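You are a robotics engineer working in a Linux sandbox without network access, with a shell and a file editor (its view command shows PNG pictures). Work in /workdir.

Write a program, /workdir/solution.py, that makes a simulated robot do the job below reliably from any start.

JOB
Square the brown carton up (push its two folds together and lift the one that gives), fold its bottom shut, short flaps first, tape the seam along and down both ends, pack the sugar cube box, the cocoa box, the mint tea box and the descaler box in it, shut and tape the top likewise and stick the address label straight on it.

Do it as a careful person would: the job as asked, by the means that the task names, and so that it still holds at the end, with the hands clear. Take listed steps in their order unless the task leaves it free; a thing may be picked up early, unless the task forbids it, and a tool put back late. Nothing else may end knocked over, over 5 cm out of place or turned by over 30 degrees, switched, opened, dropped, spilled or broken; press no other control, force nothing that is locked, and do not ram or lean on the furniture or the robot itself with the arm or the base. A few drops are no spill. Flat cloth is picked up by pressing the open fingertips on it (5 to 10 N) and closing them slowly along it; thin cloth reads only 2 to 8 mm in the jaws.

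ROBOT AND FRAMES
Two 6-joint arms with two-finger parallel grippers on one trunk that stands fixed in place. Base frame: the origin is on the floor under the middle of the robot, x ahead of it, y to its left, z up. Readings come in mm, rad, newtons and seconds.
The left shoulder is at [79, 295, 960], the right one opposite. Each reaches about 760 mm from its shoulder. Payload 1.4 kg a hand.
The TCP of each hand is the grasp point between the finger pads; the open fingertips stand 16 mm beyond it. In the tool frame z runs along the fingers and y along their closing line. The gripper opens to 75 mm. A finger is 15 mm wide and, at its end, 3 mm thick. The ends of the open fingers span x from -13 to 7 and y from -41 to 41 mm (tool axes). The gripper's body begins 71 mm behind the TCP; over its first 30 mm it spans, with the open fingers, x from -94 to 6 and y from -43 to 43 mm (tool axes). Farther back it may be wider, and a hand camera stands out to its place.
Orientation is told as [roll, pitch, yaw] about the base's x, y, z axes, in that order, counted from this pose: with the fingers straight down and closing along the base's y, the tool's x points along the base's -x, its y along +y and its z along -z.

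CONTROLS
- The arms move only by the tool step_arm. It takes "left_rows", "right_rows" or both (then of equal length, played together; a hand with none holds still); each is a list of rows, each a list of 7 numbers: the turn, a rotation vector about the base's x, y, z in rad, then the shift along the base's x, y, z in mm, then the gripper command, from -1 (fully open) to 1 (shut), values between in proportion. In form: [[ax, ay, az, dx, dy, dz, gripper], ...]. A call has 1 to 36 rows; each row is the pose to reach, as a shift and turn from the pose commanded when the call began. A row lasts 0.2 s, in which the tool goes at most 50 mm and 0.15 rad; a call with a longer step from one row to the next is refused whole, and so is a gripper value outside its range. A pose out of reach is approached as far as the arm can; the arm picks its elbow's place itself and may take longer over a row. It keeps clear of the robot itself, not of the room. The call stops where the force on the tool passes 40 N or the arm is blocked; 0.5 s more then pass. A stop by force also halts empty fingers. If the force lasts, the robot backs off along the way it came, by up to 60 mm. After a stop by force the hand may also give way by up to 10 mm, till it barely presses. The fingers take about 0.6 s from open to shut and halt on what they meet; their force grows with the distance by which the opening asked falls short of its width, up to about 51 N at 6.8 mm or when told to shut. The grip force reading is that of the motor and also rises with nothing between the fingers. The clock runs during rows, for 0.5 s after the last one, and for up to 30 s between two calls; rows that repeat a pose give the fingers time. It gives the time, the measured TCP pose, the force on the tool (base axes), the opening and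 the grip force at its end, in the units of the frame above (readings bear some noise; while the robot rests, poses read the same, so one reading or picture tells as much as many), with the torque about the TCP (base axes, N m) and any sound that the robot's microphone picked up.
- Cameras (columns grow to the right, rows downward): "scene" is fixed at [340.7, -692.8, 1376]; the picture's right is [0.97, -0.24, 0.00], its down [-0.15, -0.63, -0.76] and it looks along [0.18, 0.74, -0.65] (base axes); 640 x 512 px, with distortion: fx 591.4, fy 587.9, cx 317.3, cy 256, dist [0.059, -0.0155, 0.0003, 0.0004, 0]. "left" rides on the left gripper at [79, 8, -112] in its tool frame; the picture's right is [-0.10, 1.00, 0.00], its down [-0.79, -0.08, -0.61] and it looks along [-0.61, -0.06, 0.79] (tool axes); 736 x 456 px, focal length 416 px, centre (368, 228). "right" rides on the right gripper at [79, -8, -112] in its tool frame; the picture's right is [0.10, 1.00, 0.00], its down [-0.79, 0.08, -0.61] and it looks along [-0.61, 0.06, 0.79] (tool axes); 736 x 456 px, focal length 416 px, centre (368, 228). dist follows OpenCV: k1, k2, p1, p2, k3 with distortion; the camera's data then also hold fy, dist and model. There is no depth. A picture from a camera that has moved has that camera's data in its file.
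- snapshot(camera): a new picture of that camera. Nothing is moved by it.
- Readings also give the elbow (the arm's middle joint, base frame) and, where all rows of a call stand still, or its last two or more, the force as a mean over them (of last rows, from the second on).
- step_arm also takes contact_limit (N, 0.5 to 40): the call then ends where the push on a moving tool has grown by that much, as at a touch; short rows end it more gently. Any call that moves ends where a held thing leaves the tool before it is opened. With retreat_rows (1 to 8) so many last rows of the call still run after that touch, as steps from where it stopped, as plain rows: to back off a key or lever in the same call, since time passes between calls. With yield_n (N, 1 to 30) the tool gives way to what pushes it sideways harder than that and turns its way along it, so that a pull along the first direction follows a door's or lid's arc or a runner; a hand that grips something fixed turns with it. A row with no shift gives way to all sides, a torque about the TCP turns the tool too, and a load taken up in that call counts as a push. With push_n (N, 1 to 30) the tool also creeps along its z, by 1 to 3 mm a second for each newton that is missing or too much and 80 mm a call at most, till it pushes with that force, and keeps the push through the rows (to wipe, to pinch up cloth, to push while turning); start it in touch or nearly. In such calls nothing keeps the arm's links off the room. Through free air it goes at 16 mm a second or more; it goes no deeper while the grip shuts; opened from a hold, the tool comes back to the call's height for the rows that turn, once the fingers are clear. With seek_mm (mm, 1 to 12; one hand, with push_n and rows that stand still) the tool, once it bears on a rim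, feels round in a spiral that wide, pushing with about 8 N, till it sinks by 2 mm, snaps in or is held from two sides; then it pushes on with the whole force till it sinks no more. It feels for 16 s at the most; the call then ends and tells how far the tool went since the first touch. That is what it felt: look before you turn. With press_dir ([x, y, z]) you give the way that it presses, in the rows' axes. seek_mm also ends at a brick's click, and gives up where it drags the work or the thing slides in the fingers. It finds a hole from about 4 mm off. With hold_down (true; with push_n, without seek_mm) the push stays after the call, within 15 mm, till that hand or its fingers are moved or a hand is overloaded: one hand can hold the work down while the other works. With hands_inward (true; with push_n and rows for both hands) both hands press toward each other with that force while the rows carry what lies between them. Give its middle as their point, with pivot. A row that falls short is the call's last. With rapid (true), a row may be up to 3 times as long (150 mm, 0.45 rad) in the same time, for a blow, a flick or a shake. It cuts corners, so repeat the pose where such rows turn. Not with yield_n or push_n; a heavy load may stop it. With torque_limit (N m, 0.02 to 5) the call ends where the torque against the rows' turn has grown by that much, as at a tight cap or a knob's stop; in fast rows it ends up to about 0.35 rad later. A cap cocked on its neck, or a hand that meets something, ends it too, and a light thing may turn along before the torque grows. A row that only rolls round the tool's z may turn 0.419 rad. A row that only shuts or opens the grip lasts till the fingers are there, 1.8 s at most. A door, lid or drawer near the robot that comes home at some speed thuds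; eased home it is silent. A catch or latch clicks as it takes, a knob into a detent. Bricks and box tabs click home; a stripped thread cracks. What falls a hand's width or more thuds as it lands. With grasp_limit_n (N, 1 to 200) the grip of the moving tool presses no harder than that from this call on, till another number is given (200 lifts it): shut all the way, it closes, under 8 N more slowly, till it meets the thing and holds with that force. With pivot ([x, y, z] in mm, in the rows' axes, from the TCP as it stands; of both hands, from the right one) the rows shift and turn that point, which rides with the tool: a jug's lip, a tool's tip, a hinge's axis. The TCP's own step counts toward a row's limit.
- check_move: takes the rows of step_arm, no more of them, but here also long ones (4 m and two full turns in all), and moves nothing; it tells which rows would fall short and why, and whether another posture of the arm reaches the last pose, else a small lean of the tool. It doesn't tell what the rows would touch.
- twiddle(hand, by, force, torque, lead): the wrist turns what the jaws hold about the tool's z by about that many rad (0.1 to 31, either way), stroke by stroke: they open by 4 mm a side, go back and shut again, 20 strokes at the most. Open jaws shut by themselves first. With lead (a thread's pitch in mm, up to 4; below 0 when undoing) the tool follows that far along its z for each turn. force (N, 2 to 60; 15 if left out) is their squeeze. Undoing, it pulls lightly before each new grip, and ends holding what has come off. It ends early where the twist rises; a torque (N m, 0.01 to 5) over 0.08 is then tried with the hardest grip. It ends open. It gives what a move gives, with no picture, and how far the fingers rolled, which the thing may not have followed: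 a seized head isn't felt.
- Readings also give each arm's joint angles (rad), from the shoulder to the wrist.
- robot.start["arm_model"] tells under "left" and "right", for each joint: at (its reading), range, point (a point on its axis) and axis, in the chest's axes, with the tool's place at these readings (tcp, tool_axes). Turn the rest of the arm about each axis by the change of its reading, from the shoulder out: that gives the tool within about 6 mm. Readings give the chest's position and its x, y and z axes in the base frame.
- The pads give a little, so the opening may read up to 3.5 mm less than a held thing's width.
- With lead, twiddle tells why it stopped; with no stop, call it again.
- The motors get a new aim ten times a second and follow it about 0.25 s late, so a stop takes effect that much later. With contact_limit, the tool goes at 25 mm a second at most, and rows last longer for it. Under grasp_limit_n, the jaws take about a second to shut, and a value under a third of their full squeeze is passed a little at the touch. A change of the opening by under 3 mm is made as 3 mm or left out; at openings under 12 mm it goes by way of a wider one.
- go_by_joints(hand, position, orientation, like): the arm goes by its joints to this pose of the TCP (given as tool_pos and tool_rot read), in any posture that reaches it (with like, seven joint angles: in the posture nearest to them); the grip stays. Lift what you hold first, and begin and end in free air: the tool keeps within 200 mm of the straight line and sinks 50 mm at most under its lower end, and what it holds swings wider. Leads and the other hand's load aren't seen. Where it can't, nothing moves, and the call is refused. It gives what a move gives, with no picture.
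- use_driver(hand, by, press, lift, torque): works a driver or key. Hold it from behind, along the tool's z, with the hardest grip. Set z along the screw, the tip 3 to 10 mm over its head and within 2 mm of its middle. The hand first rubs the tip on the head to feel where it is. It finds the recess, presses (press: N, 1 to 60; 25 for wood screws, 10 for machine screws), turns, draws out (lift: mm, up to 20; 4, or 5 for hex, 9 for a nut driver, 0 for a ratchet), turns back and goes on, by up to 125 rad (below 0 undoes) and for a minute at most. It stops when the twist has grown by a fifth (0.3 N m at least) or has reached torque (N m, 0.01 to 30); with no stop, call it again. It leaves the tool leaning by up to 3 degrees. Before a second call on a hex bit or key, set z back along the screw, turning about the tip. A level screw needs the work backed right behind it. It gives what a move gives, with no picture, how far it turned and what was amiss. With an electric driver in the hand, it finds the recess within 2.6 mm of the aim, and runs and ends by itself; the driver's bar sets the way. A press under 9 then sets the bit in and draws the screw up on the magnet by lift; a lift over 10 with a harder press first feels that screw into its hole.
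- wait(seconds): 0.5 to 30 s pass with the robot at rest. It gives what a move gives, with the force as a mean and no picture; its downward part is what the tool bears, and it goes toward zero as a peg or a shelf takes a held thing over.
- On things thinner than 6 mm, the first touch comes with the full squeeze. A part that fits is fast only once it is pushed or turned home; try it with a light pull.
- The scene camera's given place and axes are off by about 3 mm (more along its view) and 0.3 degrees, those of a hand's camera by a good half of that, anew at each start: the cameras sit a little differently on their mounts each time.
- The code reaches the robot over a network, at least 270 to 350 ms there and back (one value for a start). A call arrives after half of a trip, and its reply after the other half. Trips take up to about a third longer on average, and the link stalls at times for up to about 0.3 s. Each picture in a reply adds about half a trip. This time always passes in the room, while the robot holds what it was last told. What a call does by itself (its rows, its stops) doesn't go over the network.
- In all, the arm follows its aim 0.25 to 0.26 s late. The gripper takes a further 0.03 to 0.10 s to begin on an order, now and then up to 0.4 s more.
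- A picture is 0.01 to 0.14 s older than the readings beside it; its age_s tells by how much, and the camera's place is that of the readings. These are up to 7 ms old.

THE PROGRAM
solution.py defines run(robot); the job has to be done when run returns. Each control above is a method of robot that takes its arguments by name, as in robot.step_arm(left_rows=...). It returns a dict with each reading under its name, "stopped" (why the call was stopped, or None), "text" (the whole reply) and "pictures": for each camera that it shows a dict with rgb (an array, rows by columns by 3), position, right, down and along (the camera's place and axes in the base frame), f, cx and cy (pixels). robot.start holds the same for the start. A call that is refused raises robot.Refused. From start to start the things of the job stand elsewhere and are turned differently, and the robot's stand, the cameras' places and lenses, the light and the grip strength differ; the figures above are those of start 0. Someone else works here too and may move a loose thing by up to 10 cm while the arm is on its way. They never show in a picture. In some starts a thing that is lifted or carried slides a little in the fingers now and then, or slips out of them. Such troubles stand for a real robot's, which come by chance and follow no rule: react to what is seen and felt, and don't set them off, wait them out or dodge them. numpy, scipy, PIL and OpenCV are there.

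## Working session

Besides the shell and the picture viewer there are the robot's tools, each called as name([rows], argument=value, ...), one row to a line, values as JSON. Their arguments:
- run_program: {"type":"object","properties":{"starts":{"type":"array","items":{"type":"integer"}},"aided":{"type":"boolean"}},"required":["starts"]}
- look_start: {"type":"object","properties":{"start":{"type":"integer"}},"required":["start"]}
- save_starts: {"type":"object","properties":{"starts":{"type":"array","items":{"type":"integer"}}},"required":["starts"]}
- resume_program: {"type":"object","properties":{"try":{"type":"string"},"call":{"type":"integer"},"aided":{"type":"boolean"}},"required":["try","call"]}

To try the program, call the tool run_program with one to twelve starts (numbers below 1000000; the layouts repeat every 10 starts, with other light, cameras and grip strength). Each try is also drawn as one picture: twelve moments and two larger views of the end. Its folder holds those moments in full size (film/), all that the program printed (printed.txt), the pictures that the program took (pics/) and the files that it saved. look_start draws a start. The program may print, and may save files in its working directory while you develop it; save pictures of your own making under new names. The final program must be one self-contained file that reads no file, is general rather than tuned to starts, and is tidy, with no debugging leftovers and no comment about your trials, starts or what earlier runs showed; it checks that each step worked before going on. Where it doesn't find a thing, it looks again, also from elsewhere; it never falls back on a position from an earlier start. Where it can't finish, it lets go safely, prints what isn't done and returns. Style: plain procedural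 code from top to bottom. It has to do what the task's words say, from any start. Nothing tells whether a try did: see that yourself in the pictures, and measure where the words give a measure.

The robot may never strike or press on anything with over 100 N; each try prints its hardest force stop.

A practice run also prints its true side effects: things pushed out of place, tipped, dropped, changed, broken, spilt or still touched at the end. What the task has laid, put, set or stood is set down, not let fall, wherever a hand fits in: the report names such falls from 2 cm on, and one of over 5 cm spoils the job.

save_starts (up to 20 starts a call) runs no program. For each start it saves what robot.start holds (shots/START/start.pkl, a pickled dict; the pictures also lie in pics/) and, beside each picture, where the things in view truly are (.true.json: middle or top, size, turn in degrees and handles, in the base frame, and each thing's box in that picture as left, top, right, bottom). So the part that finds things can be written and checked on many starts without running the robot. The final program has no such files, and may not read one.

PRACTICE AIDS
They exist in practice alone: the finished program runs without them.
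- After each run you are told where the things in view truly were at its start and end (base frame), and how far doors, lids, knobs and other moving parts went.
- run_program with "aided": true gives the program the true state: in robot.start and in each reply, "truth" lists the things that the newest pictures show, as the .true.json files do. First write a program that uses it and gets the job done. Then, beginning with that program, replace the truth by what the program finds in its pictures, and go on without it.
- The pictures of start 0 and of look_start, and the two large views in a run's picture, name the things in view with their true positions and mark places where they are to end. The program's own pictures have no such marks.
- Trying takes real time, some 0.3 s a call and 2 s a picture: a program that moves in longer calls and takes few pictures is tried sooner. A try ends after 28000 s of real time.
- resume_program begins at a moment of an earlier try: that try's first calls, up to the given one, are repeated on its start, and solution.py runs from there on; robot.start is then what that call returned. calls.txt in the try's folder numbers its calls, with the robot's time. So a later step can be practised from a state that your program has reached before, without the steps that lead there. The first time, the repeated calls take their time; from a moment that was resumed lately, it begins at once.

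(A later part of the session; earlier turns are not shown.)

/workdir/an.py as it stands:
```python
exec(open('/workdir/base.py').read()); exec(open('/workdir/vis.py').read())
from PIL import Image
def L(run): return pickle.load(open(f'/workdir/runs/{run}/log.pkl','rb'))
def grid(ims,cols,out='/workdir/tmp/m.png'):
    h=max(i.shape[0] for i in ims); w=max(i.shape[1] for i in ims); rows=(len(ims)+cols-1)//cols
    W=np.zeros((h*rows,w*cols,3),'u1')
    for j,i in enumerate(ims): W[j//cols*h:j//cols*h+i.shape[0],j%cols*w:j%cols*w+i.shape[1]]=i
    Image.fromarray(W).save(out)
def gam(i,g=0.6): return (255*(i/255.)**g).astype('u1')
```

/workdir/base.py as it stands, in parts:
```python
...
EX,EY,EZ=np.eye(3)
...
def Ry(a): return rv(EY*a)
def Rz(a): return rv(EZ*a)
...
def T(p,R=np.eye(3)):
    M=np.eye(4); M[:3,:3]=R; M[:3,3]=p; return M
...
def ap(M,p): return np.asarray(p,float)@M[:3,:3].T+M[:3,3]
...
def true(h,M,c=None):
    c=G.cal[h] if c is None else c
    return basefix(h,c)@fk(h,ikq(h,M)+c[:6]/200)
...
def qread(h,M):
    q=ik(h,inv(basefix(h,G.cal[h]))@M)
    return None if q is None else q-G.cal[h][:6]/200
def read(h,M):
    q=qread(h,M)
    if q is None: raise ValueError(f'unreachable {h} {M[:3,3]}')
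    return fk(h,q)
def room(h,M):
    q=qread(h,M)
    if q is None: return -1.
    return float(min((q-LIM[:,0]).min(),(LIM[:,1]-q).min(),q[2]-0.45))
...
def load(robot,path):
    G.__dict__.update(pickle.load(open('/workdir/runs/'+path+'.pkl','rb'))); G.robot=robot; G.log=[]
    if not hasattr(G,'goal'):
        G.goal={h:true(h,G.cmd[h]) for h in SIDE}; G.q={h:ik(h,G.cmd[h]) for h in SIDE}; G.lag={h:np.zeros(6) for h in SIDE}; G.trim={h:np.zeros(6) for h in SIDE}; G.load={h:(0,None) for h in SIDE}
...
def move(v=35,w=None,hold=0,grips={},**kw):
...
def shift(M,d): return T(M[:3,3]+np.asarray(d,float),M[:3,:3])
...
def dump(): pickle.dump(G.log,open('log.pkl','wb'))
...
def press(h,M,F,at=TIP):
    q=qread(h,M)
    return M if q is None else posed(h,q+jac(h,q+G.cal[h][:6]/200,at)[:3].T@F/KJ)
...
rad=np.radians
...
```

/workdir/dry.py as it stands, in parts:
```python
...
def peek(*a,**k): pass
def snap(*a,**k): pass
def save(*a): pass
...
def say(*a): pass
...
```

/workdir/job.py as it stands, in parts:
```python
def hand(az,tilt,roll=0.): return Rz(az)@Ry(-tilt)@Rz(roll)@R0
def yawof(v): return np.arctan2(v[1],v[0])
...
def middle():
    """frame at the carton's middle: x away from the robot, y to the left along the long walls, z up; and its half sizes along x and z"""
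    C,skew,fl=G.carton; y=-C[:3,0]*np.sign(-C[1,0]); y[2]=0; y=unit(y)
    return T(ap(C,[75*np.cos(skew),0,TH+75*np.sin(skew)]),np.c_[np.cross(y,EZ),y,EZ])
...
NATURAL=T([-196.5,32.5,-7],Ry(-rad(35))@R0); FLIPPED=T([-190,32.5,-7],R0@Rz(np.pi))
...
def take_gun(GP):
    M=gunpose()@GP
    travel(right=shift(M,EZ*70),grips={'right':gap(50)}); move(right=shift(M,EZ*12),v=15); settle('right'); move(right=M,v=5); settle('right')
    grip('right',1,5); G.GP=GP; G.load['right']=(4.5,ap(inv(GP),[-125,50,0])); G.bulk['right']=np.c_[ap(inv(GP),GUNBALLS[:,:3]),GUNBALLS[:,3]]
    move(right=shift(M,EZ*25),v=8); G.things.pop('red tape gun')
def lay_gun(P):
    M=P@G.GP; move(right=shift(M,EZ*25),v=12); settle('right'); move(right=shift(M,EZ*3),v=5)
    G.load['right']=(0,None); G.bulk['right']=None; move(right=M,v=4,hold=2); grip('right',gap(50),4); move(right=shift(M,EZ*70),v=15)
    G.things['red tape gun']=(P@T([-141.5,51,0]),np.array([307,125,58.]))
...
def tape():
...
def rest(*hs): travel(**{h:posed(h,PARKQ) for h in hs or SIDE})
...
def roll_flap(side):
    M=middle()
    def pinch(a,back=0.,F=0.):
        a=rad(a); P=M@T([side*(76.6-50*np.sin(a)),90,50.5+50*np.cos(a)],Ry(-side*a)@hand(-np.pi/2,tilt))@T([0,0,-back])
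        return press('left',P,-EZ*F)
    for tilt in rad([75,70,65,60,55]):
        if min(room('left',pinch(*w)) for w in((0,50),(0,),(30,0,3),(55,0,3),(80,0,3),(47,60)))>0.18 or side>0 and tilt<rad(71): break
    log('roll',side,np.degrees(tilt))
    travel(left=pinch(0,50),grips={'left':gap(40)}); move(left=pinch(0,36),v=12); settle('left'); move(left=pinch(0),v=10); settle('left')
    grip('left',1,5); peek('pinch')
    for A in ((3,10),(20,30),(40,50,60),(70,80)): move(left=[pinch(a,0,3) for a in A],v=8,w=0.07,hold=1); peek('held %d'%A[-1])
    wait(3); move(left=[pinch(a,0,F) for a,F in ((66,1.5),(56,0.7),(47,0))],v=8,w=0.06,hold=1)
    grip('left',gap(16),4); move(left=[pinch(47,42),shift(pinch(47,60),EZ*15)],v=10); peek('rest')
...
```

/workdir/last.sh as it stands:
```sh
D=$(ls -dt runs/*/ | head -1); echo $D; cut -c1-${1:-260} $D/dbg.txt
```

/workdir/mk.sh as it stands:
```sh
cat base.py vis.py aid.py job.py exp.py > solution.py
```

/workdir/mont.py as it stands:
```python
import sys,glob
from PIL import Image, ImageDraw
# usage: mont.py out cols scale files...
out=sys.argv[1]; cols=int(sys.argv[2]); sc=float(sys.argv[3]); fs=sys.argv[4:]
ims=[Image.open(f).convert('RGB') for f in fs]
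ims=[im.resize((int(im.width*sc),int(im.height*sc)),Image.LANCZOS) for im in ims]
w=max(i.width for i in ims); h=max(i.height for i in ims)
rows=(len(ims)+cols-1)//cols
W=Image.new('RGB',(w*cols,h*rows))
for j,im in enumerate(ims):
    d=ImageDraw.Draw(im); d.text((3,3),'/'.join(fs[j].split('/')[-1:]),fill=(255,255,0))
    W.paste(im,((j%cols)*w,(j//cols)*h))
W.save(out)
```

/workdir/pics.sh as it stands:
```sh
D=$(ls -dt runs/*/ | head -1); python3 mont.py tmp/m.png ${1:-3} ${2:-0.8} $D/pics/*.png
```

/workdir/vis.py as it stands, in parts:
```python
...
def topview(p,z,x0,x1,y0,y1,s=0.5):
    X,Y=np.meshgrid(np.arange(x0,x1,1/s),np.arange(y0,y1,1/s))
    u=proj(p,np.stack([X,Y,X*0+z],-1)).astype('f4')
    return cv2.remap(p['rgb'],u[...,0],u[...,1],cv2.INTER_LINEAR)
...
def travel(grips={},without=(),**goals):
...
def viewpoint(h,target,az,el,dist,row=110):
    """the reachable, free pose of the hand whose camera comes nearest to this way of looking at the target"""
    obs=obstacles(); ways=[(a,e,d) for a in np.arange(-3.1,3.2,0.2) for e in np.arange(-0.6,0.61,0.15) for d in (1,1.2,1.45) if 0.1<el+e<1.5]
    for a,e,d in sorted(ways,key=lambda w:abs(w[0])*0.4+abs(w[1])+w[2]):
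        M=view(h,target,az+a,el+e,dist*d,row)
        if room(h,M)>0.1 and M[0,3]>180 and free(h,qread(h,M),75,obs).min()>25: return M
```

```bash
cd /workdir && sh last.sh 220 | sed 's/u \[.*skew//' | tail -28
```

```text
   TRUE held 80 mid [ 492.9 -101.   802.2]  87 flaps [90. 90. 90. 90. 79. 88. -1. 95.] 10 0.7
#460 t=1117.7 L [460.2  -6.2 888.1] e=[1.3 1.  1.3] r=[ 0.3 -0.8  0.6] F=[ 0.5 -0.2  0.1] w=2.7/53.8; 
#461 t=1119.5 L [460.1  -6.9 887.6] e=[1.2 0.2 0.7] r=[ 0.2 -0.5 -0.1] F=[-0.1 -0.5 -2.4] w=15.6/0.0; 
#462 t=1121.9 L [408.   24.7 914.1] e=[-1.1  1.5 -1.7] r=[ 0.3  0.1 -0.1] F=[ 3.9 -3.3 -5.2] w=15.6/0.0; 
   TRUE rest mid [ 493.  -101.4  802.2]  87 flaps [90. 90. 90. 90. 45. 89. -1. 95.] 10 0.6
#464 t=1125.4 R [ 454.6 -131.7  964.4] e=[ 3.6 -0.2  4.8] r=[ 0.1 -1.4  0. ] F=[ 0.5  0.4 -1.8] w=74.7/0.1; 
   TRUE caught mid [ 493.2 -101.4  802.2]  87 flaps [90. 90. 90. 90. 43. 84. -1. 89.] 10 0.7
travel right 1 lack 0
roll -1 59.99999999999999
travel left 1 lack 0
#468 t=1135.8 L [352.4 -66.3 919.1] e=[-1.4  1.5 -1.5] r=[ 0.3  0.3 -0.1] F=[-4.5  6.6  0.7] w=39.6/0.1; 
   settled 1 ('left', array([0.4, 0.4, 0.1]))
#470 t=1138.6 L [375.5 -90.  903. ] e=[0.  0.2 0.4] r=[ 0.1  0.  -0.1] F=[-3.   3.8  0.5] w=39.6/0.0; 
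   settled 0 ('left', array([-0. ,  0.2,  0.3]))
#471 t=1140.7 L [377.5 -90.6 904.9] e=[ 2.  -0.4  2.2] r=[-0.2 -0.5 -0.1] F=[-2.2  2.5  1.3] w=2.7/54.1; 
   TRUE pinch mid [ 492.  -101.9  802.1]  87 flaps [90. 90. 90. 90. 43. 84. -0. 89.] 9 0.6
#473 t=1143.4 L [383.1 -84.6 903.4] e=[ 11.3 -13.1  26.9] r=[-3.5 -4.8 -0.2] F=[ 0.7 -2.2  6.5] w=2.7/53.7; 
   TRUE held 10 mid [ 493.9 -102.8  802.2]  88 flaps [90. 90. 90. 90. 42. 84.  8. 88.] 9 0.8
#475 t=1146.1 L [395.4 -70.8 897.5] e=[11.  -8.6 26. ] r=[-2.9 -5.3 -0.5] F=[-2.2  1.7  6.1] w=2.7/54.1; 
   TRUE held 30 mid [ 495.1 -103.   802.2]  89 flaps [90. 90. 90. 90. 42. 86. 28. 87.] 9 0.8
#477 t=1149.4 L [420.3 -58.1 893.4] e=[19.5 -3.9 36.6] r=[-2.9 -8.3  0.9] F=[-3.3  3.8 12.5] w=3.3/53.3; 
   TRUE held 60 mid [ 508.5 -102.8  809.5]  89 flaps [90. 90. 90. 90. 42. 88. 50. 87.] 10 0.7
#479 t=1152.1 L [437.8 -51.7 910.8] e=[31.1  0.9 68. ] r=[ -6.7 -18.6   3.1] F=[-1.8  4.4 14. ] w=3.0/53.8; 
   TRUE held 80 mid [ 523.1 -125.5  845.6]  89 flaps [90. 90. 90. 90. 42. 88. 50. 87.] 10 0.7
#482 t=1159.6 L [415.7 -70.3 919.2] e=[13.9 -5.5 32.4] r=[-4.5 -6.9 -0.6] F=[0.5 2.9 0.6] w=2.7/54.4; 
#483 t=1161.4 L [405.7 -70.9 906. ] e=[ 4.  -6.2 19.3] r=[-2.3 -3.4 -1.2] F=[-0.2  0.6  0.7] w=15.9/0.8; 
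#484 t=1163.8 L [382.6 -13.  920.5] e=[ 1.3 -0.8 -1.7] r=[-0.1 -0.3  0. ] F=[ 2.4 -1.7 -2.5] w=15.6/0.0; 
   TRUE rest mid [ 494.4 -125.8  802.4]  89 flaps [90. 90. 90. 90. 43. 86. 28. 87.] 9 0.8
```

```bash
cd /workdir && cat > t.py <<'E'
exec(open('base.py').read()+open('vis.py').read()+open('aid.py').read()+open('job.py').read())
np.set_printoptions(precision=2)
def pinch(M,s,a,tilt,back=0.,r=52,y=93,F=0):
    a=rad(a); R=Ry(-s*a)@hand(-np.pi/2,rad(tilt))
    return press('left',M@T([s*76.6,y,50.5]+np.array([-s*np.sin(a),0,np.cos(a)])*r,R)@T([0,0,-back]),-EZ*F)
M=T([500,-80,802],Rz(rad(50)))
for s in (1,-1):
    for a,b in((0,40),(0,0),(25,0),(50,0),(75,0),(46,40)): print(s,a,b,qread('left',pinch(M,s,a,71,b)))
for x in (480,510,540):
  for y in (-60,-90,-120,-150):
    row=[]
    for phi in (125,130,135,140,145,150):
        M=T([x,y,802],Rz(rad(phi-90)))
        row.append('%5.2f/%5.2f'%tuple(min(room('left',pinch(M,s,a,71,b)) for a,b in((0,35),(0,0),(25,0),(50,0),(75,0),(46,35))) for s in(1,-1)))
    print(x,y,*row,sep='  ')
E
python3 t.py
```

```text
1 0 40 [ 0.48  0.19  2.42 -0.7   1.36 -0.07]
1 0 0 [ 0.5   0.35  2.28 -0.72  1.39 -0.06]
1 25 0 [ 0.68  0.38  2.33 -0.83  1.69 -0.42]
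1 50 0 [ 0.83  0.54  2.34 -1.09  1.95 -0.82]
1 75 0 [ 0.91  0.82  2.3  -1.44  2.1  -1.27]
1 46 40 [ 0.85  0.39  2.5  -1.07  1.96 -0.74]
-1 0 40 [ 0.97  0.2   2.41 -0.69  1.83  0.09]
-1 0 0 [ 0.94  0.36  2.26 -0.71  1.8   0.08]
-1 25 0 [ 0.76  0.38  2.33 -0.84  1.49  0.43]
-1 50 0 [ 0.62  0.54  2.35 -1.1   1.24  0.83]
-1 75 0 [ 0.53  0.81  2.31 -1.46  1.09  1.28]
-1 46 40 [ 0.6   0.38  2.51 -1.08  1.24  0.75]
480  -60  -0.08/ 0.17  -0.06/ 0.10  -0.04/ 0.04   0.00/-0.01   0.05/-0.05   0.12/-0.07
480  -90  -0.00/ 0.20   0.01/ 0.13   0.04/ 0.08   0.09/ 0.04   0.14/ 0.01   0.21/-0.00
480  -120   0.07/ 0.23   0.09/ 0.17   0.13/ 0.13   0.17/ 0.09   0.23/ 0.07   0.30/ 0.06
480  -150   0.15/ 0.27   0.17/ 0.22   0.21/ 0.18   0.26/ 0.15   0.32/ 0.14   0.39/ 0.13
510  -60   0.00/ 0.27   0.01/ 0.19   0.03/ 0.13   0.06/ 0.08   0.10/ 0.04   0.16/ 0.02
510  -90   0.07/ 0.29   0.08/ 0.22   0.10/ 0.17   0.14/ 0.12   0.19/ 0.09   0.25/ 0.07
510  -120   0.14/ 0.32   0.15/ 0.26   0.18/ 0.21   0.22/ 0.17   0.27/ 0.15   0.33/ 0.13
510  -150   0.21/ 0.36   0.23/ 0.30   0.26/ 0.26   0.30/ 0.23   0.36/ 0.21   0.42/ 0.20
540  -60   0.08/ 0.36   0.08/ 0.29   0.10/ 0.22   0.12/ 0.17   0.16/ 0.13   0.21/ 0.10
540  -90   0.14/ 0.38   0.15/ 0.31   0.17/ 0.26   0.20/ 0.21   0.24/ 0.18   0.29/ 0.15
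540  -120   0.21/ 0.41   0.22/ 0.35   0.24/ 0.29   0.27/ 0.25   0.32/ 0.23   0.37/ 0.21
540  -150   0.27/ 0.44   0.29/ 0.39   0.31/ 0.34   0.35/ 0.31   0.40/ 0.28   0.46/ 0.27
```

```bash
cd /workdir && cat > t.py <<'E'
exec(open('an.py').read())
import json,glob
ims=[]
for k in range(10):
    st=pickle.load(open(f'shots/{k}/start.pkl','rb')); p=st['pictures']['scene']; p['pose']=T(p['position'],np.c_[p['right'],p['down'],p['along']])
    t={t['name']:t for t in json.load(open(glob.glob(f'shots/{k}/pics/*scene*.true.json')[0]))['things']}
    print(k,p['position'],[(n[:8],t[n]['centre'],t[n].get('yaw')) for n in t if 'gun' in n or 'leaflet' in n])
    im=gam(topview(p,750,150,900,-750,550,0.33)); im=np.ascontiguousarray(np.rot90(im[::-1],1))
    for y in (-600,-400,0): cv2.line(im,(int((550-y)*0.33),0),(int((550-y)*0.33),300),(0,255,0),1)
    ims.append(im)
grid(ims,3)
E
python3 t.py
```

```text
0 [ 340.7 -692.8 1376. ] []
1 [ 324.9 -592.9 1450.8] []
2 [ 196.9 -556.8 1465.8] []
3 [ 388.9 -762.5 1403.8] []
4 [ 290.3 -744.8 1391. ] []
5 [ -98.  -804.4 2282.7] []
6 [ 373.5 -560.1 1600.1] []
7 [ 321.6 -533.7 1574.9] []
8 [ 375.4 -703.3 1374.9] []
9 [ 409.3 -643.6 1524.5] []
```

View /workdir/tmp/m.png

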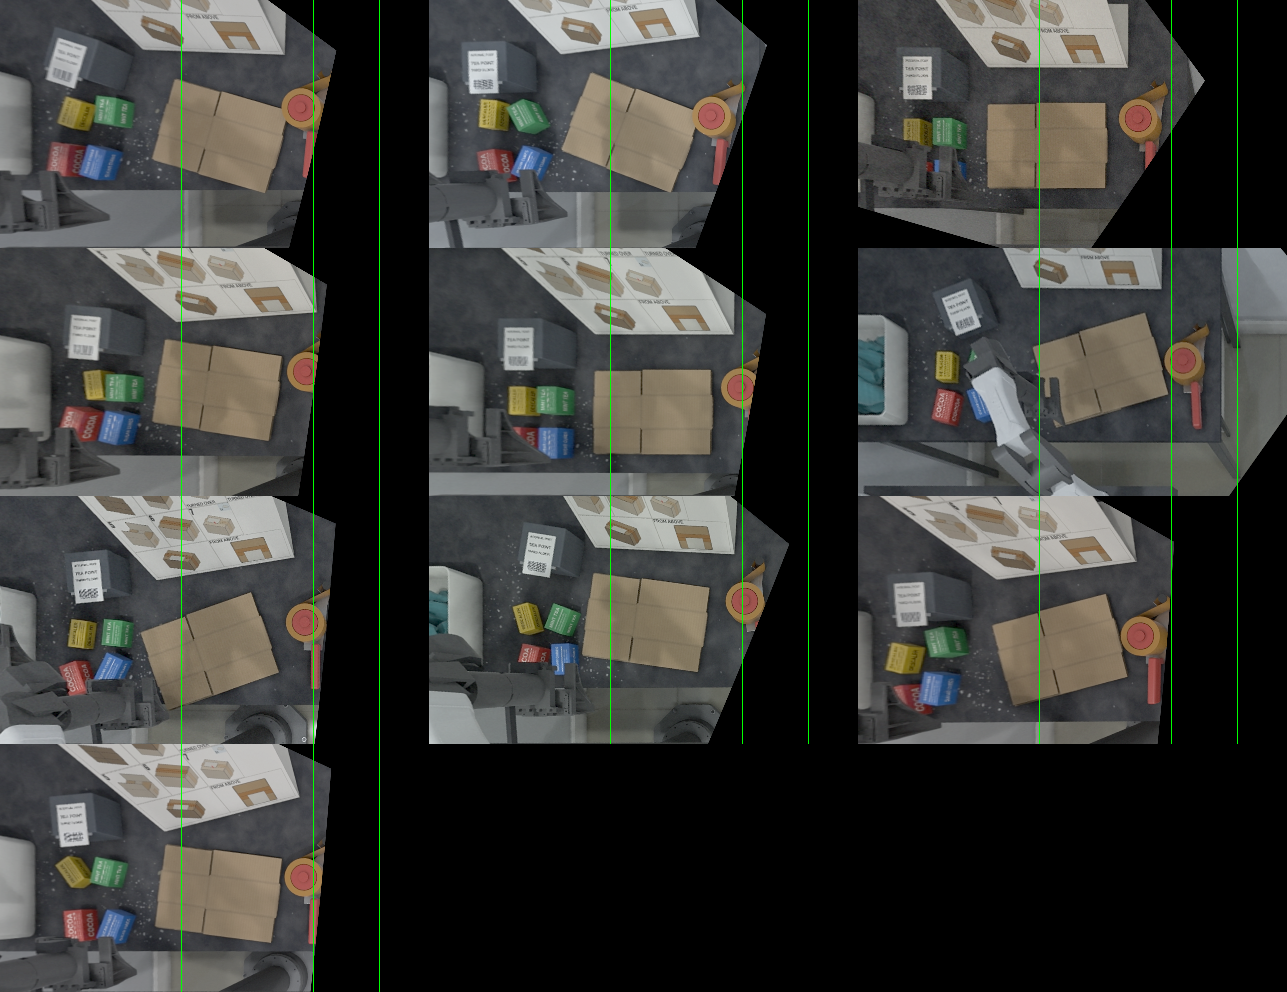

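```bash
cd /workdir && cat > t.py <<'E'
exec(open('an.py').read())
ims=[gam(pickle.load(open(f'shots/{k}/start.pkl','rb'))['pictures']['scene']['rgb']) for k in (5,2)]
grid(ims,2)
E
python3 t.py
```

```text
(no output)
```

View /workdir/tmp/m.png

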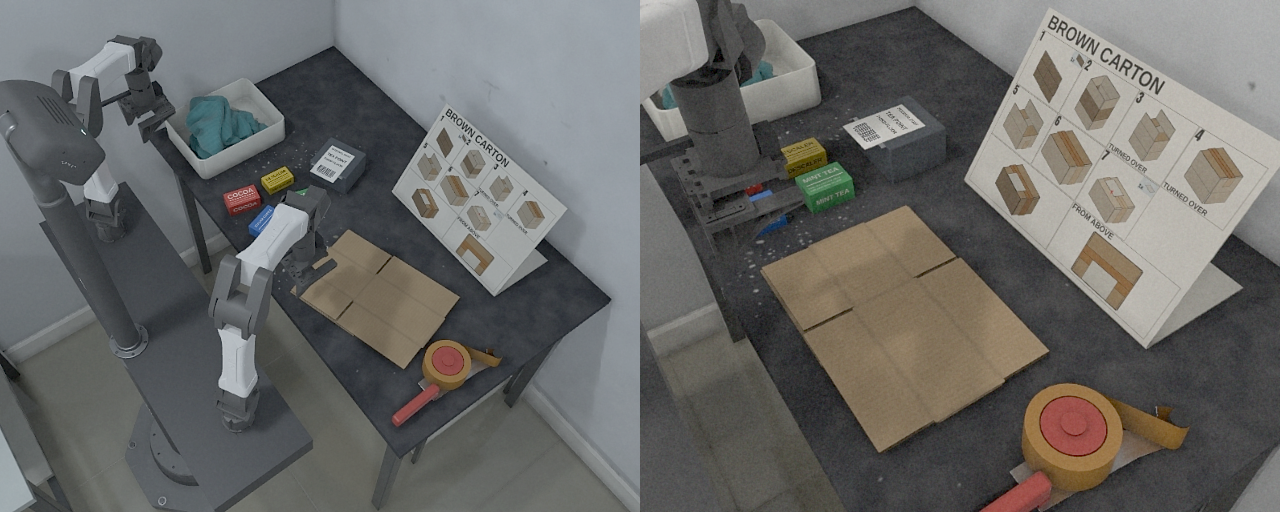

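```bash
cd /workdir && python3 - <<'E'
s=open('job.py').read()
i=s.index("    for tilt in rad([75,70"); j=s.index("    travel(left=pinch(0,50)")
s=s[:i]+s[j:]
s=s.replace("P=M@T([side*(76.6-50*np.sin(a)),90,50.5+50*np.cos(a)],Ry(-side*a)@hand(-np.pi/2,tilt))","P=M@T([side*(76.6-52*np.sin(a)),94,50.5+52*np.cos(a)],Ry(-side*a)@hand(-np.pi/2,rad(72)))").replace("(70,80)): move(left=[pinch","(70,78)): move(left=[pinch")
open('job.py','w').write(s)
E
cat > exp.py <<'E'
def run(robot):
    load(robot,'074_start2/st_far'); roll_flap(-1); save('long')
    take_gun(FLIPPED); save('gun'); tape(); save('taped')
E
sh mk.sh; python3 dry.py
```

```text
dry ok, calls 514 worst (0.08116338423995395, 'left', 473, array([ 0.5,  0.9,  2.3, -1.5,  1. ,  1.3]))
```

resume_program(try="074_start2", call=466, aided=true)

```text
start 2: the program ran to its end; ended at 1299 s after 77 calls; force stops 0; side effects: parcel gun is still touched; picture: runs/075_start2/film.png
truly, at the start (base frame, mm): brown carton middle [455.0, 44.0, 752.0], turned -90.0 degrees; sugar cube box middle [360.0, 244.0, 768.0], turned 0.0 degrees; brown carton inside top [410.0, 44.0, 828.0], turned -90.0 degrees; cocoa box middle [360.0, 344.0, 770.0], turned 0.0 degrees; mint tea box middle [485.0, 244.0, 770.0], turned 0.0 degrees; descaler box middle [485.0, 344.0, 765.0], turned 0.0 degrees; address label middle [614.0, 269.0, 825.0], turned -90.0 degrees; brown carton front bottom flap middle [366.0, 44.0, 752.0], turned to 0.0 degrees (shut 90.0, open 0.0); brown carton left bottom flap middle [370.0, 74.0, 758.0], turned to 0.0 degrees (shut 90.0, open 0.0); brown carton back bottom flap middle [366.0, -106.0, 761.0], turned to 0.0 degrees (shut 90.0, open 0.0); brown carton right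 bottom flap middle [370.0, -136.0, 754.0], turned to -0.0 degrees (shut 90.0, open 0.0); brown carton left wall middle [455.0, 74.0, 758.0], turned to 2.0 degrees (shut 90.0, open 0.0); brown carton back wall middle [455.0, -106.0, 761.0], turned to 178.0 degrees (shut 90.0, open 0.0); brown carton right wall middle [455.0, -136.0, 754.0], turned to 2.0 degrees (shut 90.0, open 0.0); brown carton left top flap middle [540.0, 74.0, 758.0], turned to 0.0 degrees (shut 90.0, open 0.0); brown carton front top flap middle [544.0, 44.0, 752.0], turned to 0.0 degrees (shut 90.0, open 0.0)
truly, at the end (base frame, mm): brown carton middle [552.0, -49.0, 802.0], turned -45.0 degrees; address label middle [614.0, 269.0, 825.0], turned -90.0 degrees; red tape gun middle [380.0, 12.0, 950.0], turned -44.0 degrees; brown carton left top flap middle [450.0, -54.0, 849.0], turned to 90.0 degrees (shut 90.0, open 0.0); brown carton left wall middle [423.0, -28.0, 802.0], turned to 89.1 degrees (shut 90.0, open 0.0); brown carton front top flap middle [525.0, -76.0, 853.0], turned to 90.3 degrees (shut 90.0, open 0.0); brown carton back top flap middle [471.0, -132.0, 853.0], turned to 89.9 degrees (shut 90.0, open 0.0); brown carton left bottom flap middle [450.0, -54.0, 755.0], turned to 89.7 degrees (shut 90.0, open 0.0); brown carton back wall middle [444.0, -158.0, 802.0], turned to 90.9 degrees (shut 90.0, open 0.0); teal t-shirt middle [438.0, 592.0, 799.0], its own corners (two of the hem, then the upper outer ends) [[445.0, 500.0, 758.0], [420.0, 603.0, 757.0], [562.0, 512.0, 767.0], [378.0, 525.0, 756.0]], the middle of its top edge [469.0, 701.0, 759.0], 12% lying open; brown carton right top flap middle [546.0, -153.0, 849.0], turned to 90.0 degrees (shut 90.0, open 0.0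); brown carton front bottom flap middle [525.0, -76.0, 752.0], turned to 90.0 degrees (shut 90.0, open 0.0); brown carton back bottom flap middle [471.0, -132.0, 752.0], turned to 90.0 degrees (shut 90.0, open 0.0); kit crate middle [460.0, 601.0, 792.0], turned 0.0 degrees; brown carton right wall middle [573.0, -180.0, 802.0], turned to 89.1 degrees (shut 90.0, open 0.0); label feeder middle [640.0, 269.0, 787.0], turned -90.0 degrees
truly, parts that move: brown carton front bottom flap turns from 90 (shut) to 0 (open) degrees: 0 at the start, 0 to 90 on the way, 90 at the end; brown carton left bottom flap turns from 90 (shut) to 0 (open) degrees: 0 at the start, 0 to 89.7 on the way, 89.7 at the end; brown carton back bottom flap turns from 90 (shut) to 0 (open) degrees: 0 at the start, 0 to 90 on the way, 90 at the end; brown carton right bottom flap turns from 90 (shut) to 0 (open) degrees: -0 at the start, -0 to -0 on the way, -0 at the end; brown carton left wall turns from 90 (shut) to 0 (open) degrees: 2 at the start, 2 to 89.1 on the way, 89.1 at the end; brown carton back wall turns from 90 (shut) to 0 (open) degrees: 178 at the start, 90.9 to 178 on the way, 90.9 at the end; brown carton right wall turns from 90 (shut) to 0 (open) degrees: 2 at the start, 2 to 89.1 on the way, 89.1 at the end; brown carton left top flap turns from 90 (shut) to 0 (open) degrees: 0 at the start, 0 to 95.4 on the way, 90 at the end
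SAVED long call 485
SAVED gun call 494
SAVED taped call 543
```

```bash
cd /workdir && sh last.sh 200 | sed 's/u \[.*skew//' | grep -v settled
```

```text
runs/075_start2/
travel left 1 lack 0
#468 t=1135.7 L [347.7 -62.5 915.3] e=[-1.2  0.3 -0.5] r=[ 0.  -0.  -0.2] F=[-2.5  2.9  0.8] w=39.6/0.0; 
#469 t=1137.3 L [371.4 -85.7 904.6] e=[-1.3  1.7 -0.1] r=[ 0.2 -0.2 -0. ] F=[-3.2  2.6  1. ] w=39.6/0.0; 
#471 t=1140.5 L [374.  -87.3 904.9] e=[1.3 0.1 0.3] r=[-0.1 -0.1  0.3] F=[-2.5  3.3  0.8] w=2.7/54.4; 
   TRUE pinch mid [ 492.  -102.1  802.2]  87 flaps [90. 90. 90. 90. 43. 84.  0. 89.] 11 0.6
#473 t=1143.5 L [379.8 -80.4 903.3] e=[  9.6 -11.   28.2] r=[-3.6 -4.7 -0.4] F=[-1.  -2.   5.5] w=2.7/54.0; 
   TRUE held 10 mid [ 493.4 -102.5  802.3]  88 flaps [90. 90. 90. 90. 42. 84.  8. 88.] 11 0.8
#475 t=1146.2 L [393.1 -67.1 897.4] e=[10.5 -7.7 27.5] r=[-3.  -5.3 -0.7] F=[-1.4  0.1  6.1] w=2.7/53.7; 
   TRUE held 30 mid [ 495.9 -102.9  802.3]  89 flaps [90. 90. 90. 90. 42. 86. 28. 87.] 11 0.6
#477 t=1149.5 L [406.8 -54.  878.1] e=[ 8.2 -4.  23.9] r=[-2.6 -4.7 -0.3] F=[-4.   4.3  5.4] w=2.7/53.3; 
   TRUE held 60 mid [ 496.6 -103.5  802.3]  89 flaps [90. 90. 90. 90. 42. 88. 59. 87.] 11 0.7
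#479 t=1152.2 L [410.9 -50.4 862.7] e=[ 6.6 -2.4 22.1] r=[-2.4 -4.5 -0.1] F=[-3.2  1.8  5. ] w=2.7/53.9; 
   TRUE held 78 mid [ 497.3 -104.8  802.3]  89 flaps [90. 90. 90. 90. 42. 89. 77. 89.] 11 0.7
#482 t=1159.5 L [403.6 -60.5 888.3] e=[3.6 0.4 0.2] r=[-0.3 -0.2  0.3] F=[ 3.9 -1.2  0.1] w=2.7/53.8; 
#483 t=1161.3 L [401.8 -60.5 886.8] e=[ 1.8  0.3 -1.4] r=[-0.1  0.1  0.4] F=[ 3.1 -1.1 -2.5] w=15.6/0.1; 
#484 t=1163.8 L [371.9 -11.1 914.2] e=[ 1.9 -0.7 -1.6] r=[-0.2  0.1 -0.2] F=[ 2.5 -2.9 -3.5] w=15.6/0.0; 
   TRUE rest mid [ 498.  -104.   802.3]  89 flaps [90. 90. 90. 90. 42. 87. 43. 87.] 11 0.8
travel right 0 lack 0
#487 t=1169.0 R [ 516.3 -381.4  792.2] e=[ 5.1 -3.8  8.2] r=[-1.4 -1.6  0.3] F=[-1.1  0.8  1.8] w=49.8/0.1; 
#491 t=1174.2 R [ 513.6 -378.   775.3] e=[ 2.4 -0.5  3.3] r=[-0.1 -0.2 -0.1] F=[ 3.4 -1.2  1.1] w=49.8/0.0; 
#493 t=1177.4 R [ 511.7 -377.7  770.9] e=[ 0.5 -0.1 -1.1] r=[ 0.1 -0.3  0. ] F=[ 2.  -0.6  2.1] w=21.9/53.8; 
#494 t=1179.2 R [ 511.3 -376.8  794.3] e=[ 0.   0.8 -2.7] r=[0.5 0.  0. ] F=[ 6.  -0.8 -5.7] w=21.9/53.9; 
travel right 2 lack 3
travel left 2 lack 0
#498 t=1198.6 L [466.  -70.3 921.6] e=[ 1.3 -0.1  2.1] r=[-0.  -0.1 -0. ] F=[ 4.9 -4.8  2.2] w=68.4/0.1; 
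hold [-1.1 49.3 44.8]
   TRUE held mid [ 498.  -103.8  802.2]  89 flaps [90. 90. 90. 90. 90. 90. 90. 90.] 11 0.6
#512 t=1219.4 R [ 608.  -206.6  991.7] e=[ 19.7 -24.1  24.4] r=[ -4.3 -10.1  -4.8] F=[ 4.1 -3.8 -2. ] w=21.9/54.0; ['heard: rip, snap, rip']
touch roller [  -0.1 -118.7   -0.7] None
#513 t=1222.8 R [ 608.  -206.5 1032. ] e=[ 18.7 -23.9  18.5] r=[-4.5 -9.4 -4.7] F=[ 2.7 -3.3 -6.5] w=21.9/53.8; ['heard: snap, rip, rip']
up roller [  -1.7 -117.9   39.8] None
corner -90 6 roller [  -0.2 -119.3   45.3] None
corner -90 6 roller [  -0.3 -118.6   51.4] None
#516 t=1226.7 R [ 599.3 -194.  1054.3] e=[ 5.7 -7.5 17.5] r=[-1.2 -4.9 -1.6] F=[-1.4 -0.5 -6.2] w=21.9/54.1; ['heard: rip']
corner -90 6 roller [  0.2 -93.   64.1] None
#517 t=1231.8 R [ 532.7 -130.9 1055.3] e=[ 5.4 -0.  35.8] r=[ 1.2 -6.5 -0.3] F=[4.3 0.6 0.3] w=21.9/53.9; ['heard: rip, rip']
top roller [ -1.8 -12.3  62.9] None
#518 t=1235.2 L [454.2 -59.1 901.2] e=[-0.   0.3 -3.3] r=[0.  0.4 0.3] F=[ 5.1 -4.8 -0.2] w=33.9/0.1; ['heard: rip']
travel left 1 lack 0
#520 t=1247.3 R [ 411.9   -4.9 1035. ] e=[ 77.1 -67.6  73.2] r=[18.6  4.4 -0.7] F=[ 0.6 -1.   5.3] w=21.9/54.1; ['heard: rip, rip']
#521 t=1252.3 R [340.2  63.1 995.5] e=[ 5.3  0.3 33.7] r=[ 2.7 -5.8 -0.6] F=[-0.2 -3.5 -0.7] w=21.9/54.0; ['heard: rip, rip, rip']
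top roller [-5.  89.  61.7] None
#522 t=1256.3 L [ 514.7 -106.6  875.6] e=[-0.8 -0.5  4.8] r=[-0.4 -0.2 -0.3] F=[ 5.1 -2.   1.5] w=0.0/41.5; 
#524 t=1261.4 L [ 512.8 -104.9  859.1] e=[ 31.3 -37.5  84.5] r=[-12.1 -11.2  -3.7] F=[-3.1  2.5 12. ] w=0.0/41.6; 
corner 0 6 roller [-3.2 95.5 61.6] None
corner 0 6 roller [ -2.8 100.7  61.8] None
corner 0 6 roller [ -3.8 106.   61.5] None
corner 0 6 roller [ -2.6 119.   55.6] None
corner 46 6 roller [ -3.6 115.7  55.7] None
#530 t=1269.3 R [320.7  84.7 986.3] e=[-5.3 10.2 23. ] r=[ 4.  -2.2  2.4] F=[-1.9  0.2  1.4] w=21.9/54.1; ['heard: rip']
corner 46 10 roller [ -2.1 115.6  55. ] None
corner 49 14 roller [ -2.3 115.8  55.2] None
corner 48 18 roller [ -2.  116.1  54.8] None
corner 50 22 roller [ -2.  116.6  54.7] None
corner 50 26 roller [ -2.  118.   53.9] None
corner 54 30 roller [ -5.2 123.5  36.2] None
#536 t=1280.2 R [318.2  88.3 929.9] e=[-15.4  20.9  11.2] r=[5.  0.9 5.4] F=[-2.4  3.2 -1.1] w=21.9/53.9; ['heard: rip, rip, rip, snap, rip']
down roller [  1.7 120.3  -2.1] None
#539 t=1287.3 R [356.8  48.8 976.8] e=[-11.1  13.9   6.2] r=[3.6 1.  3.6] F=[-0.2  5.2 -5.5] w=21.9/54.1; ['heard: snap']
#540 t=1289.0 R [355.5  49.7 977.3] e=[ 41.2 -43.1  12.9] r=[ 6.   4.8 -0.3] F=[-0.9  0.2 -3. ] w=21.9/54.4; ['right hand out of reach, approached as far as the arm can: row 3 (row 3: the arm would me
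#541 t=1292.2 L [ 513.6 -104.4  881. ] e=[ -1.9   1.6 -10.8] r=[0.6 1.3 0. ] F=[-2.5  0.6 -2.2] w=0.0/40.7; 
travel left 0 lack 0
   TRUE taped mid [ 498.  -103.7  802.2]  89 flaps [90. 90. 90. 90. 90. 90. 90. 90.] 11 0.5
```

View /workdir/runs/075_start2/film.png

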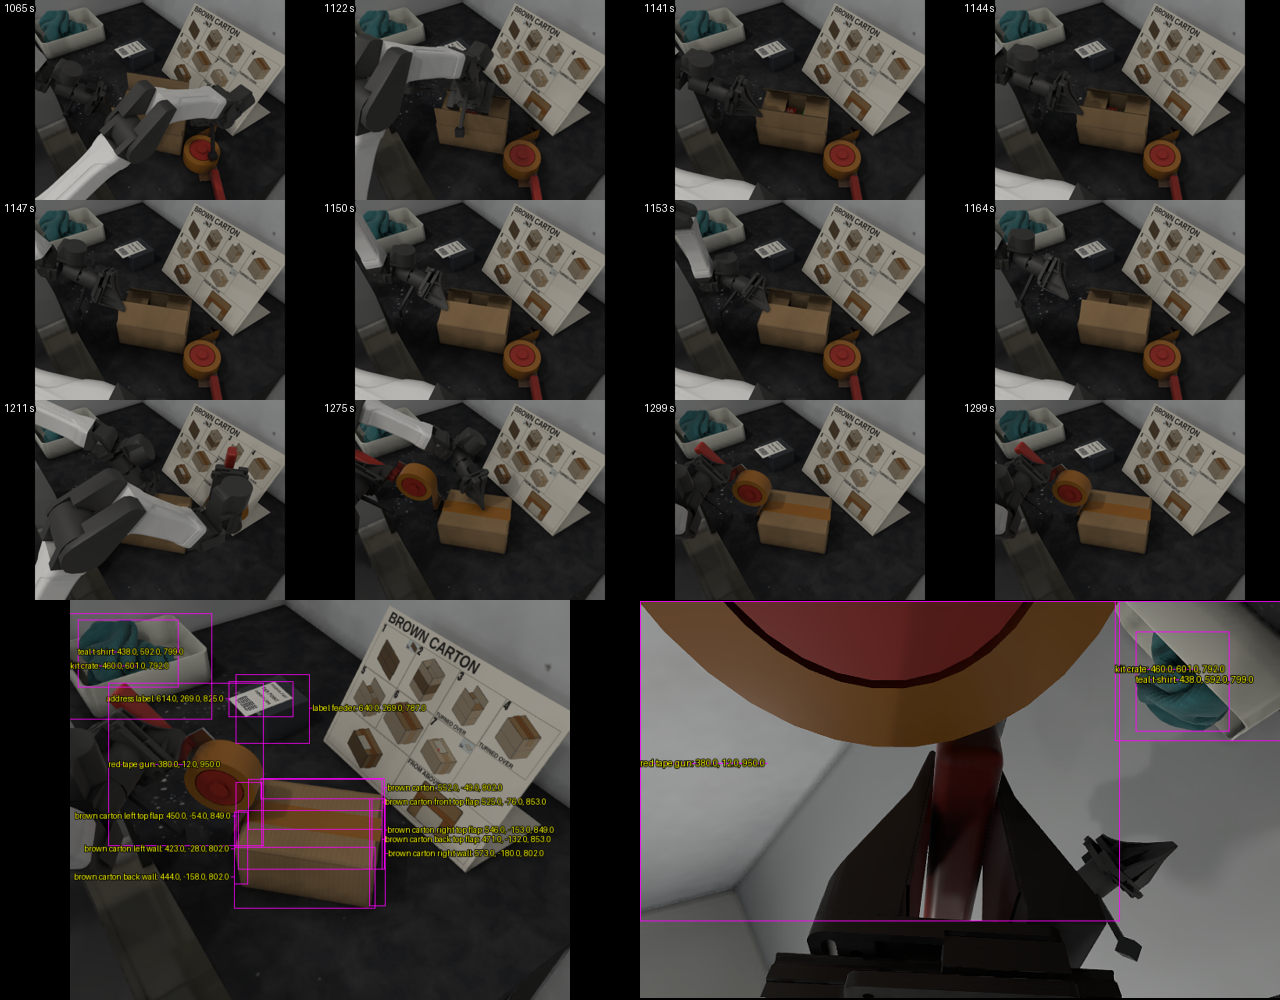

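```bash
cd /workdir && grep -E "^#(520|540)" runs/075_start2/dbg.txt | cut -c120-700; grep -E "heard|roller" runs/067_start2/dbg.txt | cut -c1-60,120-200 | head -30
```

```text
: rip, rip']
nd out of reach, approached as far as the arm can: row 3 (row 3: the arm would meet the other arm; short by 4.0 mm and 0.017 rad)']
touch roller [  -1.6 -118.5   -2.1] None
#229 t=522.0 R [ 627.1 -163.  1104.9] e=[ 22.  -21.6  15. ]  rip, rip']
up roller [  -1.3 -117.7   38.9] None
corner -90 6 roller [  -0.5 -118.4   48.4] None
corner -90 6 roller [  -2.  -108.7   61.6] None
#232 t=526.2 R [ 606.1 -146.3 1126. ] e=[-1.9  1.5 24.8] r=[
corner -32 6 roller [ -3.3 -80.4  62.4] None
#233 t=531.1 R [ 536.4 -102.  1128. ] e=[ 0.6 -0.1 33.3] r=[rip']
top roller [-2.1 -9.8 61.8] None
#234 t=534.5 L [445.6 -46.8 973.9] e=[-0.9  0.6 -4.7] r=[ 0.
#236 t=546.8 R [ 399.1   -5.7 1109.1] e=[ 94.  -56.4  84.2] p, rip']
#237 t=552.2 R [ 311.1   53.3 1069.7] e=[ 6.   2.6 44.8] r=[p, rip, rip']
top roller [-2.3 90.1 62. ] None
corner 0 6 roller [-1.4 96.8 62.4] None
corner 0 6 roller [ -1.3 104.   62. ] None
corner 0 6 roller [ -0.6 112.5  61.3] None
corner 0 6 roller [ -7.2 126.   39.6] None
#245 t=571.8 R [ 288.    71.3 1005.7] e=[-14.2  16.    8.2] p, rip, rip']
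down roller [  1.6 118.5  -1.2] None
#247 t=576.6 R [ 316.8   50.7 1040.8] e=[-12.8  12.1   2.9] ap']
```

```bash
cd /workdir && grep -E "heard" runs/067_start2/dbg.txt | sed 's/ t=.*\[.heard/ /'; grep -B2 -E "^#229" runs/067_start2/dbg.txt | cut -c1-200; grep -n -i "snap" runs/06[0-6]_start2/dbg.txt | sed 's/ t=.*\[.heard/ /' | head -20; python3 - <<'E'
import pickle
G=pickle.load(open('runs/075_start2/st_taped.pkl','rb')); print([k for k in G]); print(G['gunhome'][:3,3],G['gunside'][:3,3])
E
```

```text
#229 : rip, rip']
#232 : rip']
#233 : rip, rip']
#234 : rip']
#236 : rip, rip']
#237 : rip, rip, rip']
#245 : rip, rip, rip']
#247 : snap']
   settled 2 ('right', array([ 0.6,  0.1, -0.7]))
touch roller [  -1.6 -118.5   -2.1] None
#229 t=522.0 R [ 627.1 -163.  1104.9] e=[ 22.  -21.6  15. ] r=[-3.1 -9.9 -4.8] F=[ 3.7 -2.6 -6.4] w=21.9/53.7; ['heard: rip, rip']
runs/064_start2/dbg.txt:19:#243 : snap']
runs/066_start2/dbg.txt:68:#250 : snap']
['cal', 'scene', 'things', 'bulk', 'last', 'n', 'truth', 'cmd', 'grip', 'TC', 'goal', 'q', 'lag', 'trim', 'load', 'carton', 'gunhome', 'GP', 'gunside']
[ 620.5 -382.   779. ] [ 620.94132005 -264.79616245  779.        ]
```

```bash
cd /workdir && cat > exp.py <<'E'
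def put_gun(P):
    travel(right=shift(P@G.GP,EZ*60)); lay_gun(P)
def run(robot):
    load(robot,'075_start2/st_taped'); put_gun(G.gunside); peek(); say('gun'); take_gun(NATURAL); lay_gun(G.gunhome); peek(); say('gun'); save('gunback')
    M=middle()
    for h,y,az in (('right',-108,yawof(M[:3,1])),('left',108,yawof(-M[:3,1]))):
        V=viewpoint(h,ap(M,[0,y,15]),az,0.5,230); travel(**{h:V},grips={h:-1}); snap(h); rest(h)
    dump()
E
sh mk.sh; python3 dry.py
```

```text
dry ok, calls 564 worst (0.26309574587715145, 'right', 560, array([ 0. ,  0.9,  0.8,  1.3,  1.1, -1.1]))
```

resume_program(try="075_start2", call=543, aided=true)

```text
start 2: the program ran to its end; ended at 1383 s after 37 calls; force stops 0; side effects: none; picture: runs/076_start2/film.png
truly, at the start (base frame, mm): brown carton middle [455.0, 44.0, 752.0], turned -90.0 degrees; sugar cube box middle [360.0, 244.0, 768.0], turned 0.0 degrees; brown carton inside top [410.0, 44.0, 828.0], turned -90.0 degrees; cocoa box middle [360.0, 344.0, 770.0], turned 0.0 degrees; mint tea box middle [485.0, 244.0, 770.0], turned 0.0 degrees; descaler box middle [485.0, 344.0, 765.0], turned 0.0 degrees; address label middle [614.0, 269.0, 825.0], turned -90.0 degrees; brown carton front bottom flap middle [366.0, 44.0, 752.0], turned to 0.0 degrees (shut 90.0, open 0.0); brown carton left bottom flap middle [370.0, 74.0, 758.0], turned to 0.0 degrees (shut 90.0, open 0.0); brown carton back bottom flap middle [366.0, -106.0, 761.0], turned to 0.0 degrees (shut 90.0, open 0.0); brown carton right bottom flap middle [370.0, -136.0, 754.0], turned to -0.0 degrees (shut 90.0, open 0.0); brown carton left wall middle [455.0, 74.0, 758.0], turned to 2.0 degrees (shut 90.0, open 0.0); brown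 carton back wall middle [455.0, -106.0, 761.0], turned to 178.0 degrees (shut 90.0, open 0.0); brown carton right wall middle [455.0, -136.0, 754.0], turned to 2.0 degrees (shut 90.0, open 0.0); brown carton left top flap middle [540.0, 74.0, 758.0], turned to 0.0 degrees (shut 90.0, open 0.0); brown carton front top flap middle [544.0, 44.0, 752.0], turned to 0.0 degrees (shut 90.0, open 0.0)
truly, at the end (base frame, mm): brown carton middle [552.0, -49.0, 802.0], turned -45.0 degrees; address label middle [614.0, 269.0, 825.0], turned -90.0 degrees; teal t-shirt middle [438.0, 592.0, 799.0], its own corners (two of the hem, then the upper outer ends) [[445.0, 500.0, 758.0], [420.0, 603.0, 757.0], [562.0, 512.0, 767.0], [378.0, 525.0, 756.0]], the middle of its top edge [469.0, 701.0, 759.0], 12% lying open; kit crate middle [460.0, 601.0, 792.0], turned 0.0 degrees; red tape gun middle [467.0, -345.0, 779.0], turned -7.0 degrees
truly, parts that move: brown carton front bottom flap turns from 90 (shut) to 0 (open) degrees: 0 at the start, 0 to 90 on the way, 90 at the end; brown carton left bottom flap turns from 90 (shut) to 0 (open) degrees: 0 at the start, 0 to 89.7 on the way, 89.7 at the end; brown carton back bottom flap turns from 90 (shut) to 0 (open) degrees: 0 at the start, 0 to 0 on the way, 0 at the end; brown carton right bottom flap turns from 90 (shut) to 0 (open) degrees: -0 at the start, -0 to -0 on the way, -0 at the end; brown carton left wall turns from 90 (shut) to 0 (open) degrees: 2 at the start, 2 to 89.1 on the way, 89.1 at the end; brown carton back wall turns from 90 (shut) to 0 (open) degrees: 178 at the start, 90.9 to 178 on the way, 90.9 at the end; brown carton right wall turns from 90 (shut) to 0 (open) degrees: 2 at the start, 2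 to 89.1 on the way, 89.1 at the end; brown carton left top flap turns from 90 (shut) to 0 (open) degrees: 0 at the start, 0 to 90 on the way, 90 at the end
SAVED gunback call 574
```

```bash
cd /workdir && sh last.sh 200 | sed 's/u \[.*skew//' | grep -E "TRUE|travel|heard"; sh pics.sh 2 1
```

```text
travel right 3 lack 0
   TRUE  mid [ 498.  -104.   802.1]  89 flaps [90. 90. 90. 90. 90. 90. 90. 90.] 8 0.5
   TRUE red tape gun=[550.0, -386.0, 779.0],y59.0,t0
travel right 1 lack 0
   TRUE  mid [ 498.  -104.   802.1]  89 flaps [90. 90. 90. 90. 90. 90. 90. 90.] 8 0.5
   TRUE red tape gun=[467.0, -345.0, 779.0],y-7.0,t0
travel right 1 lack 0
travel right 0 lack 0
travel left 0 lack 0
travel left 0 lack 0
```

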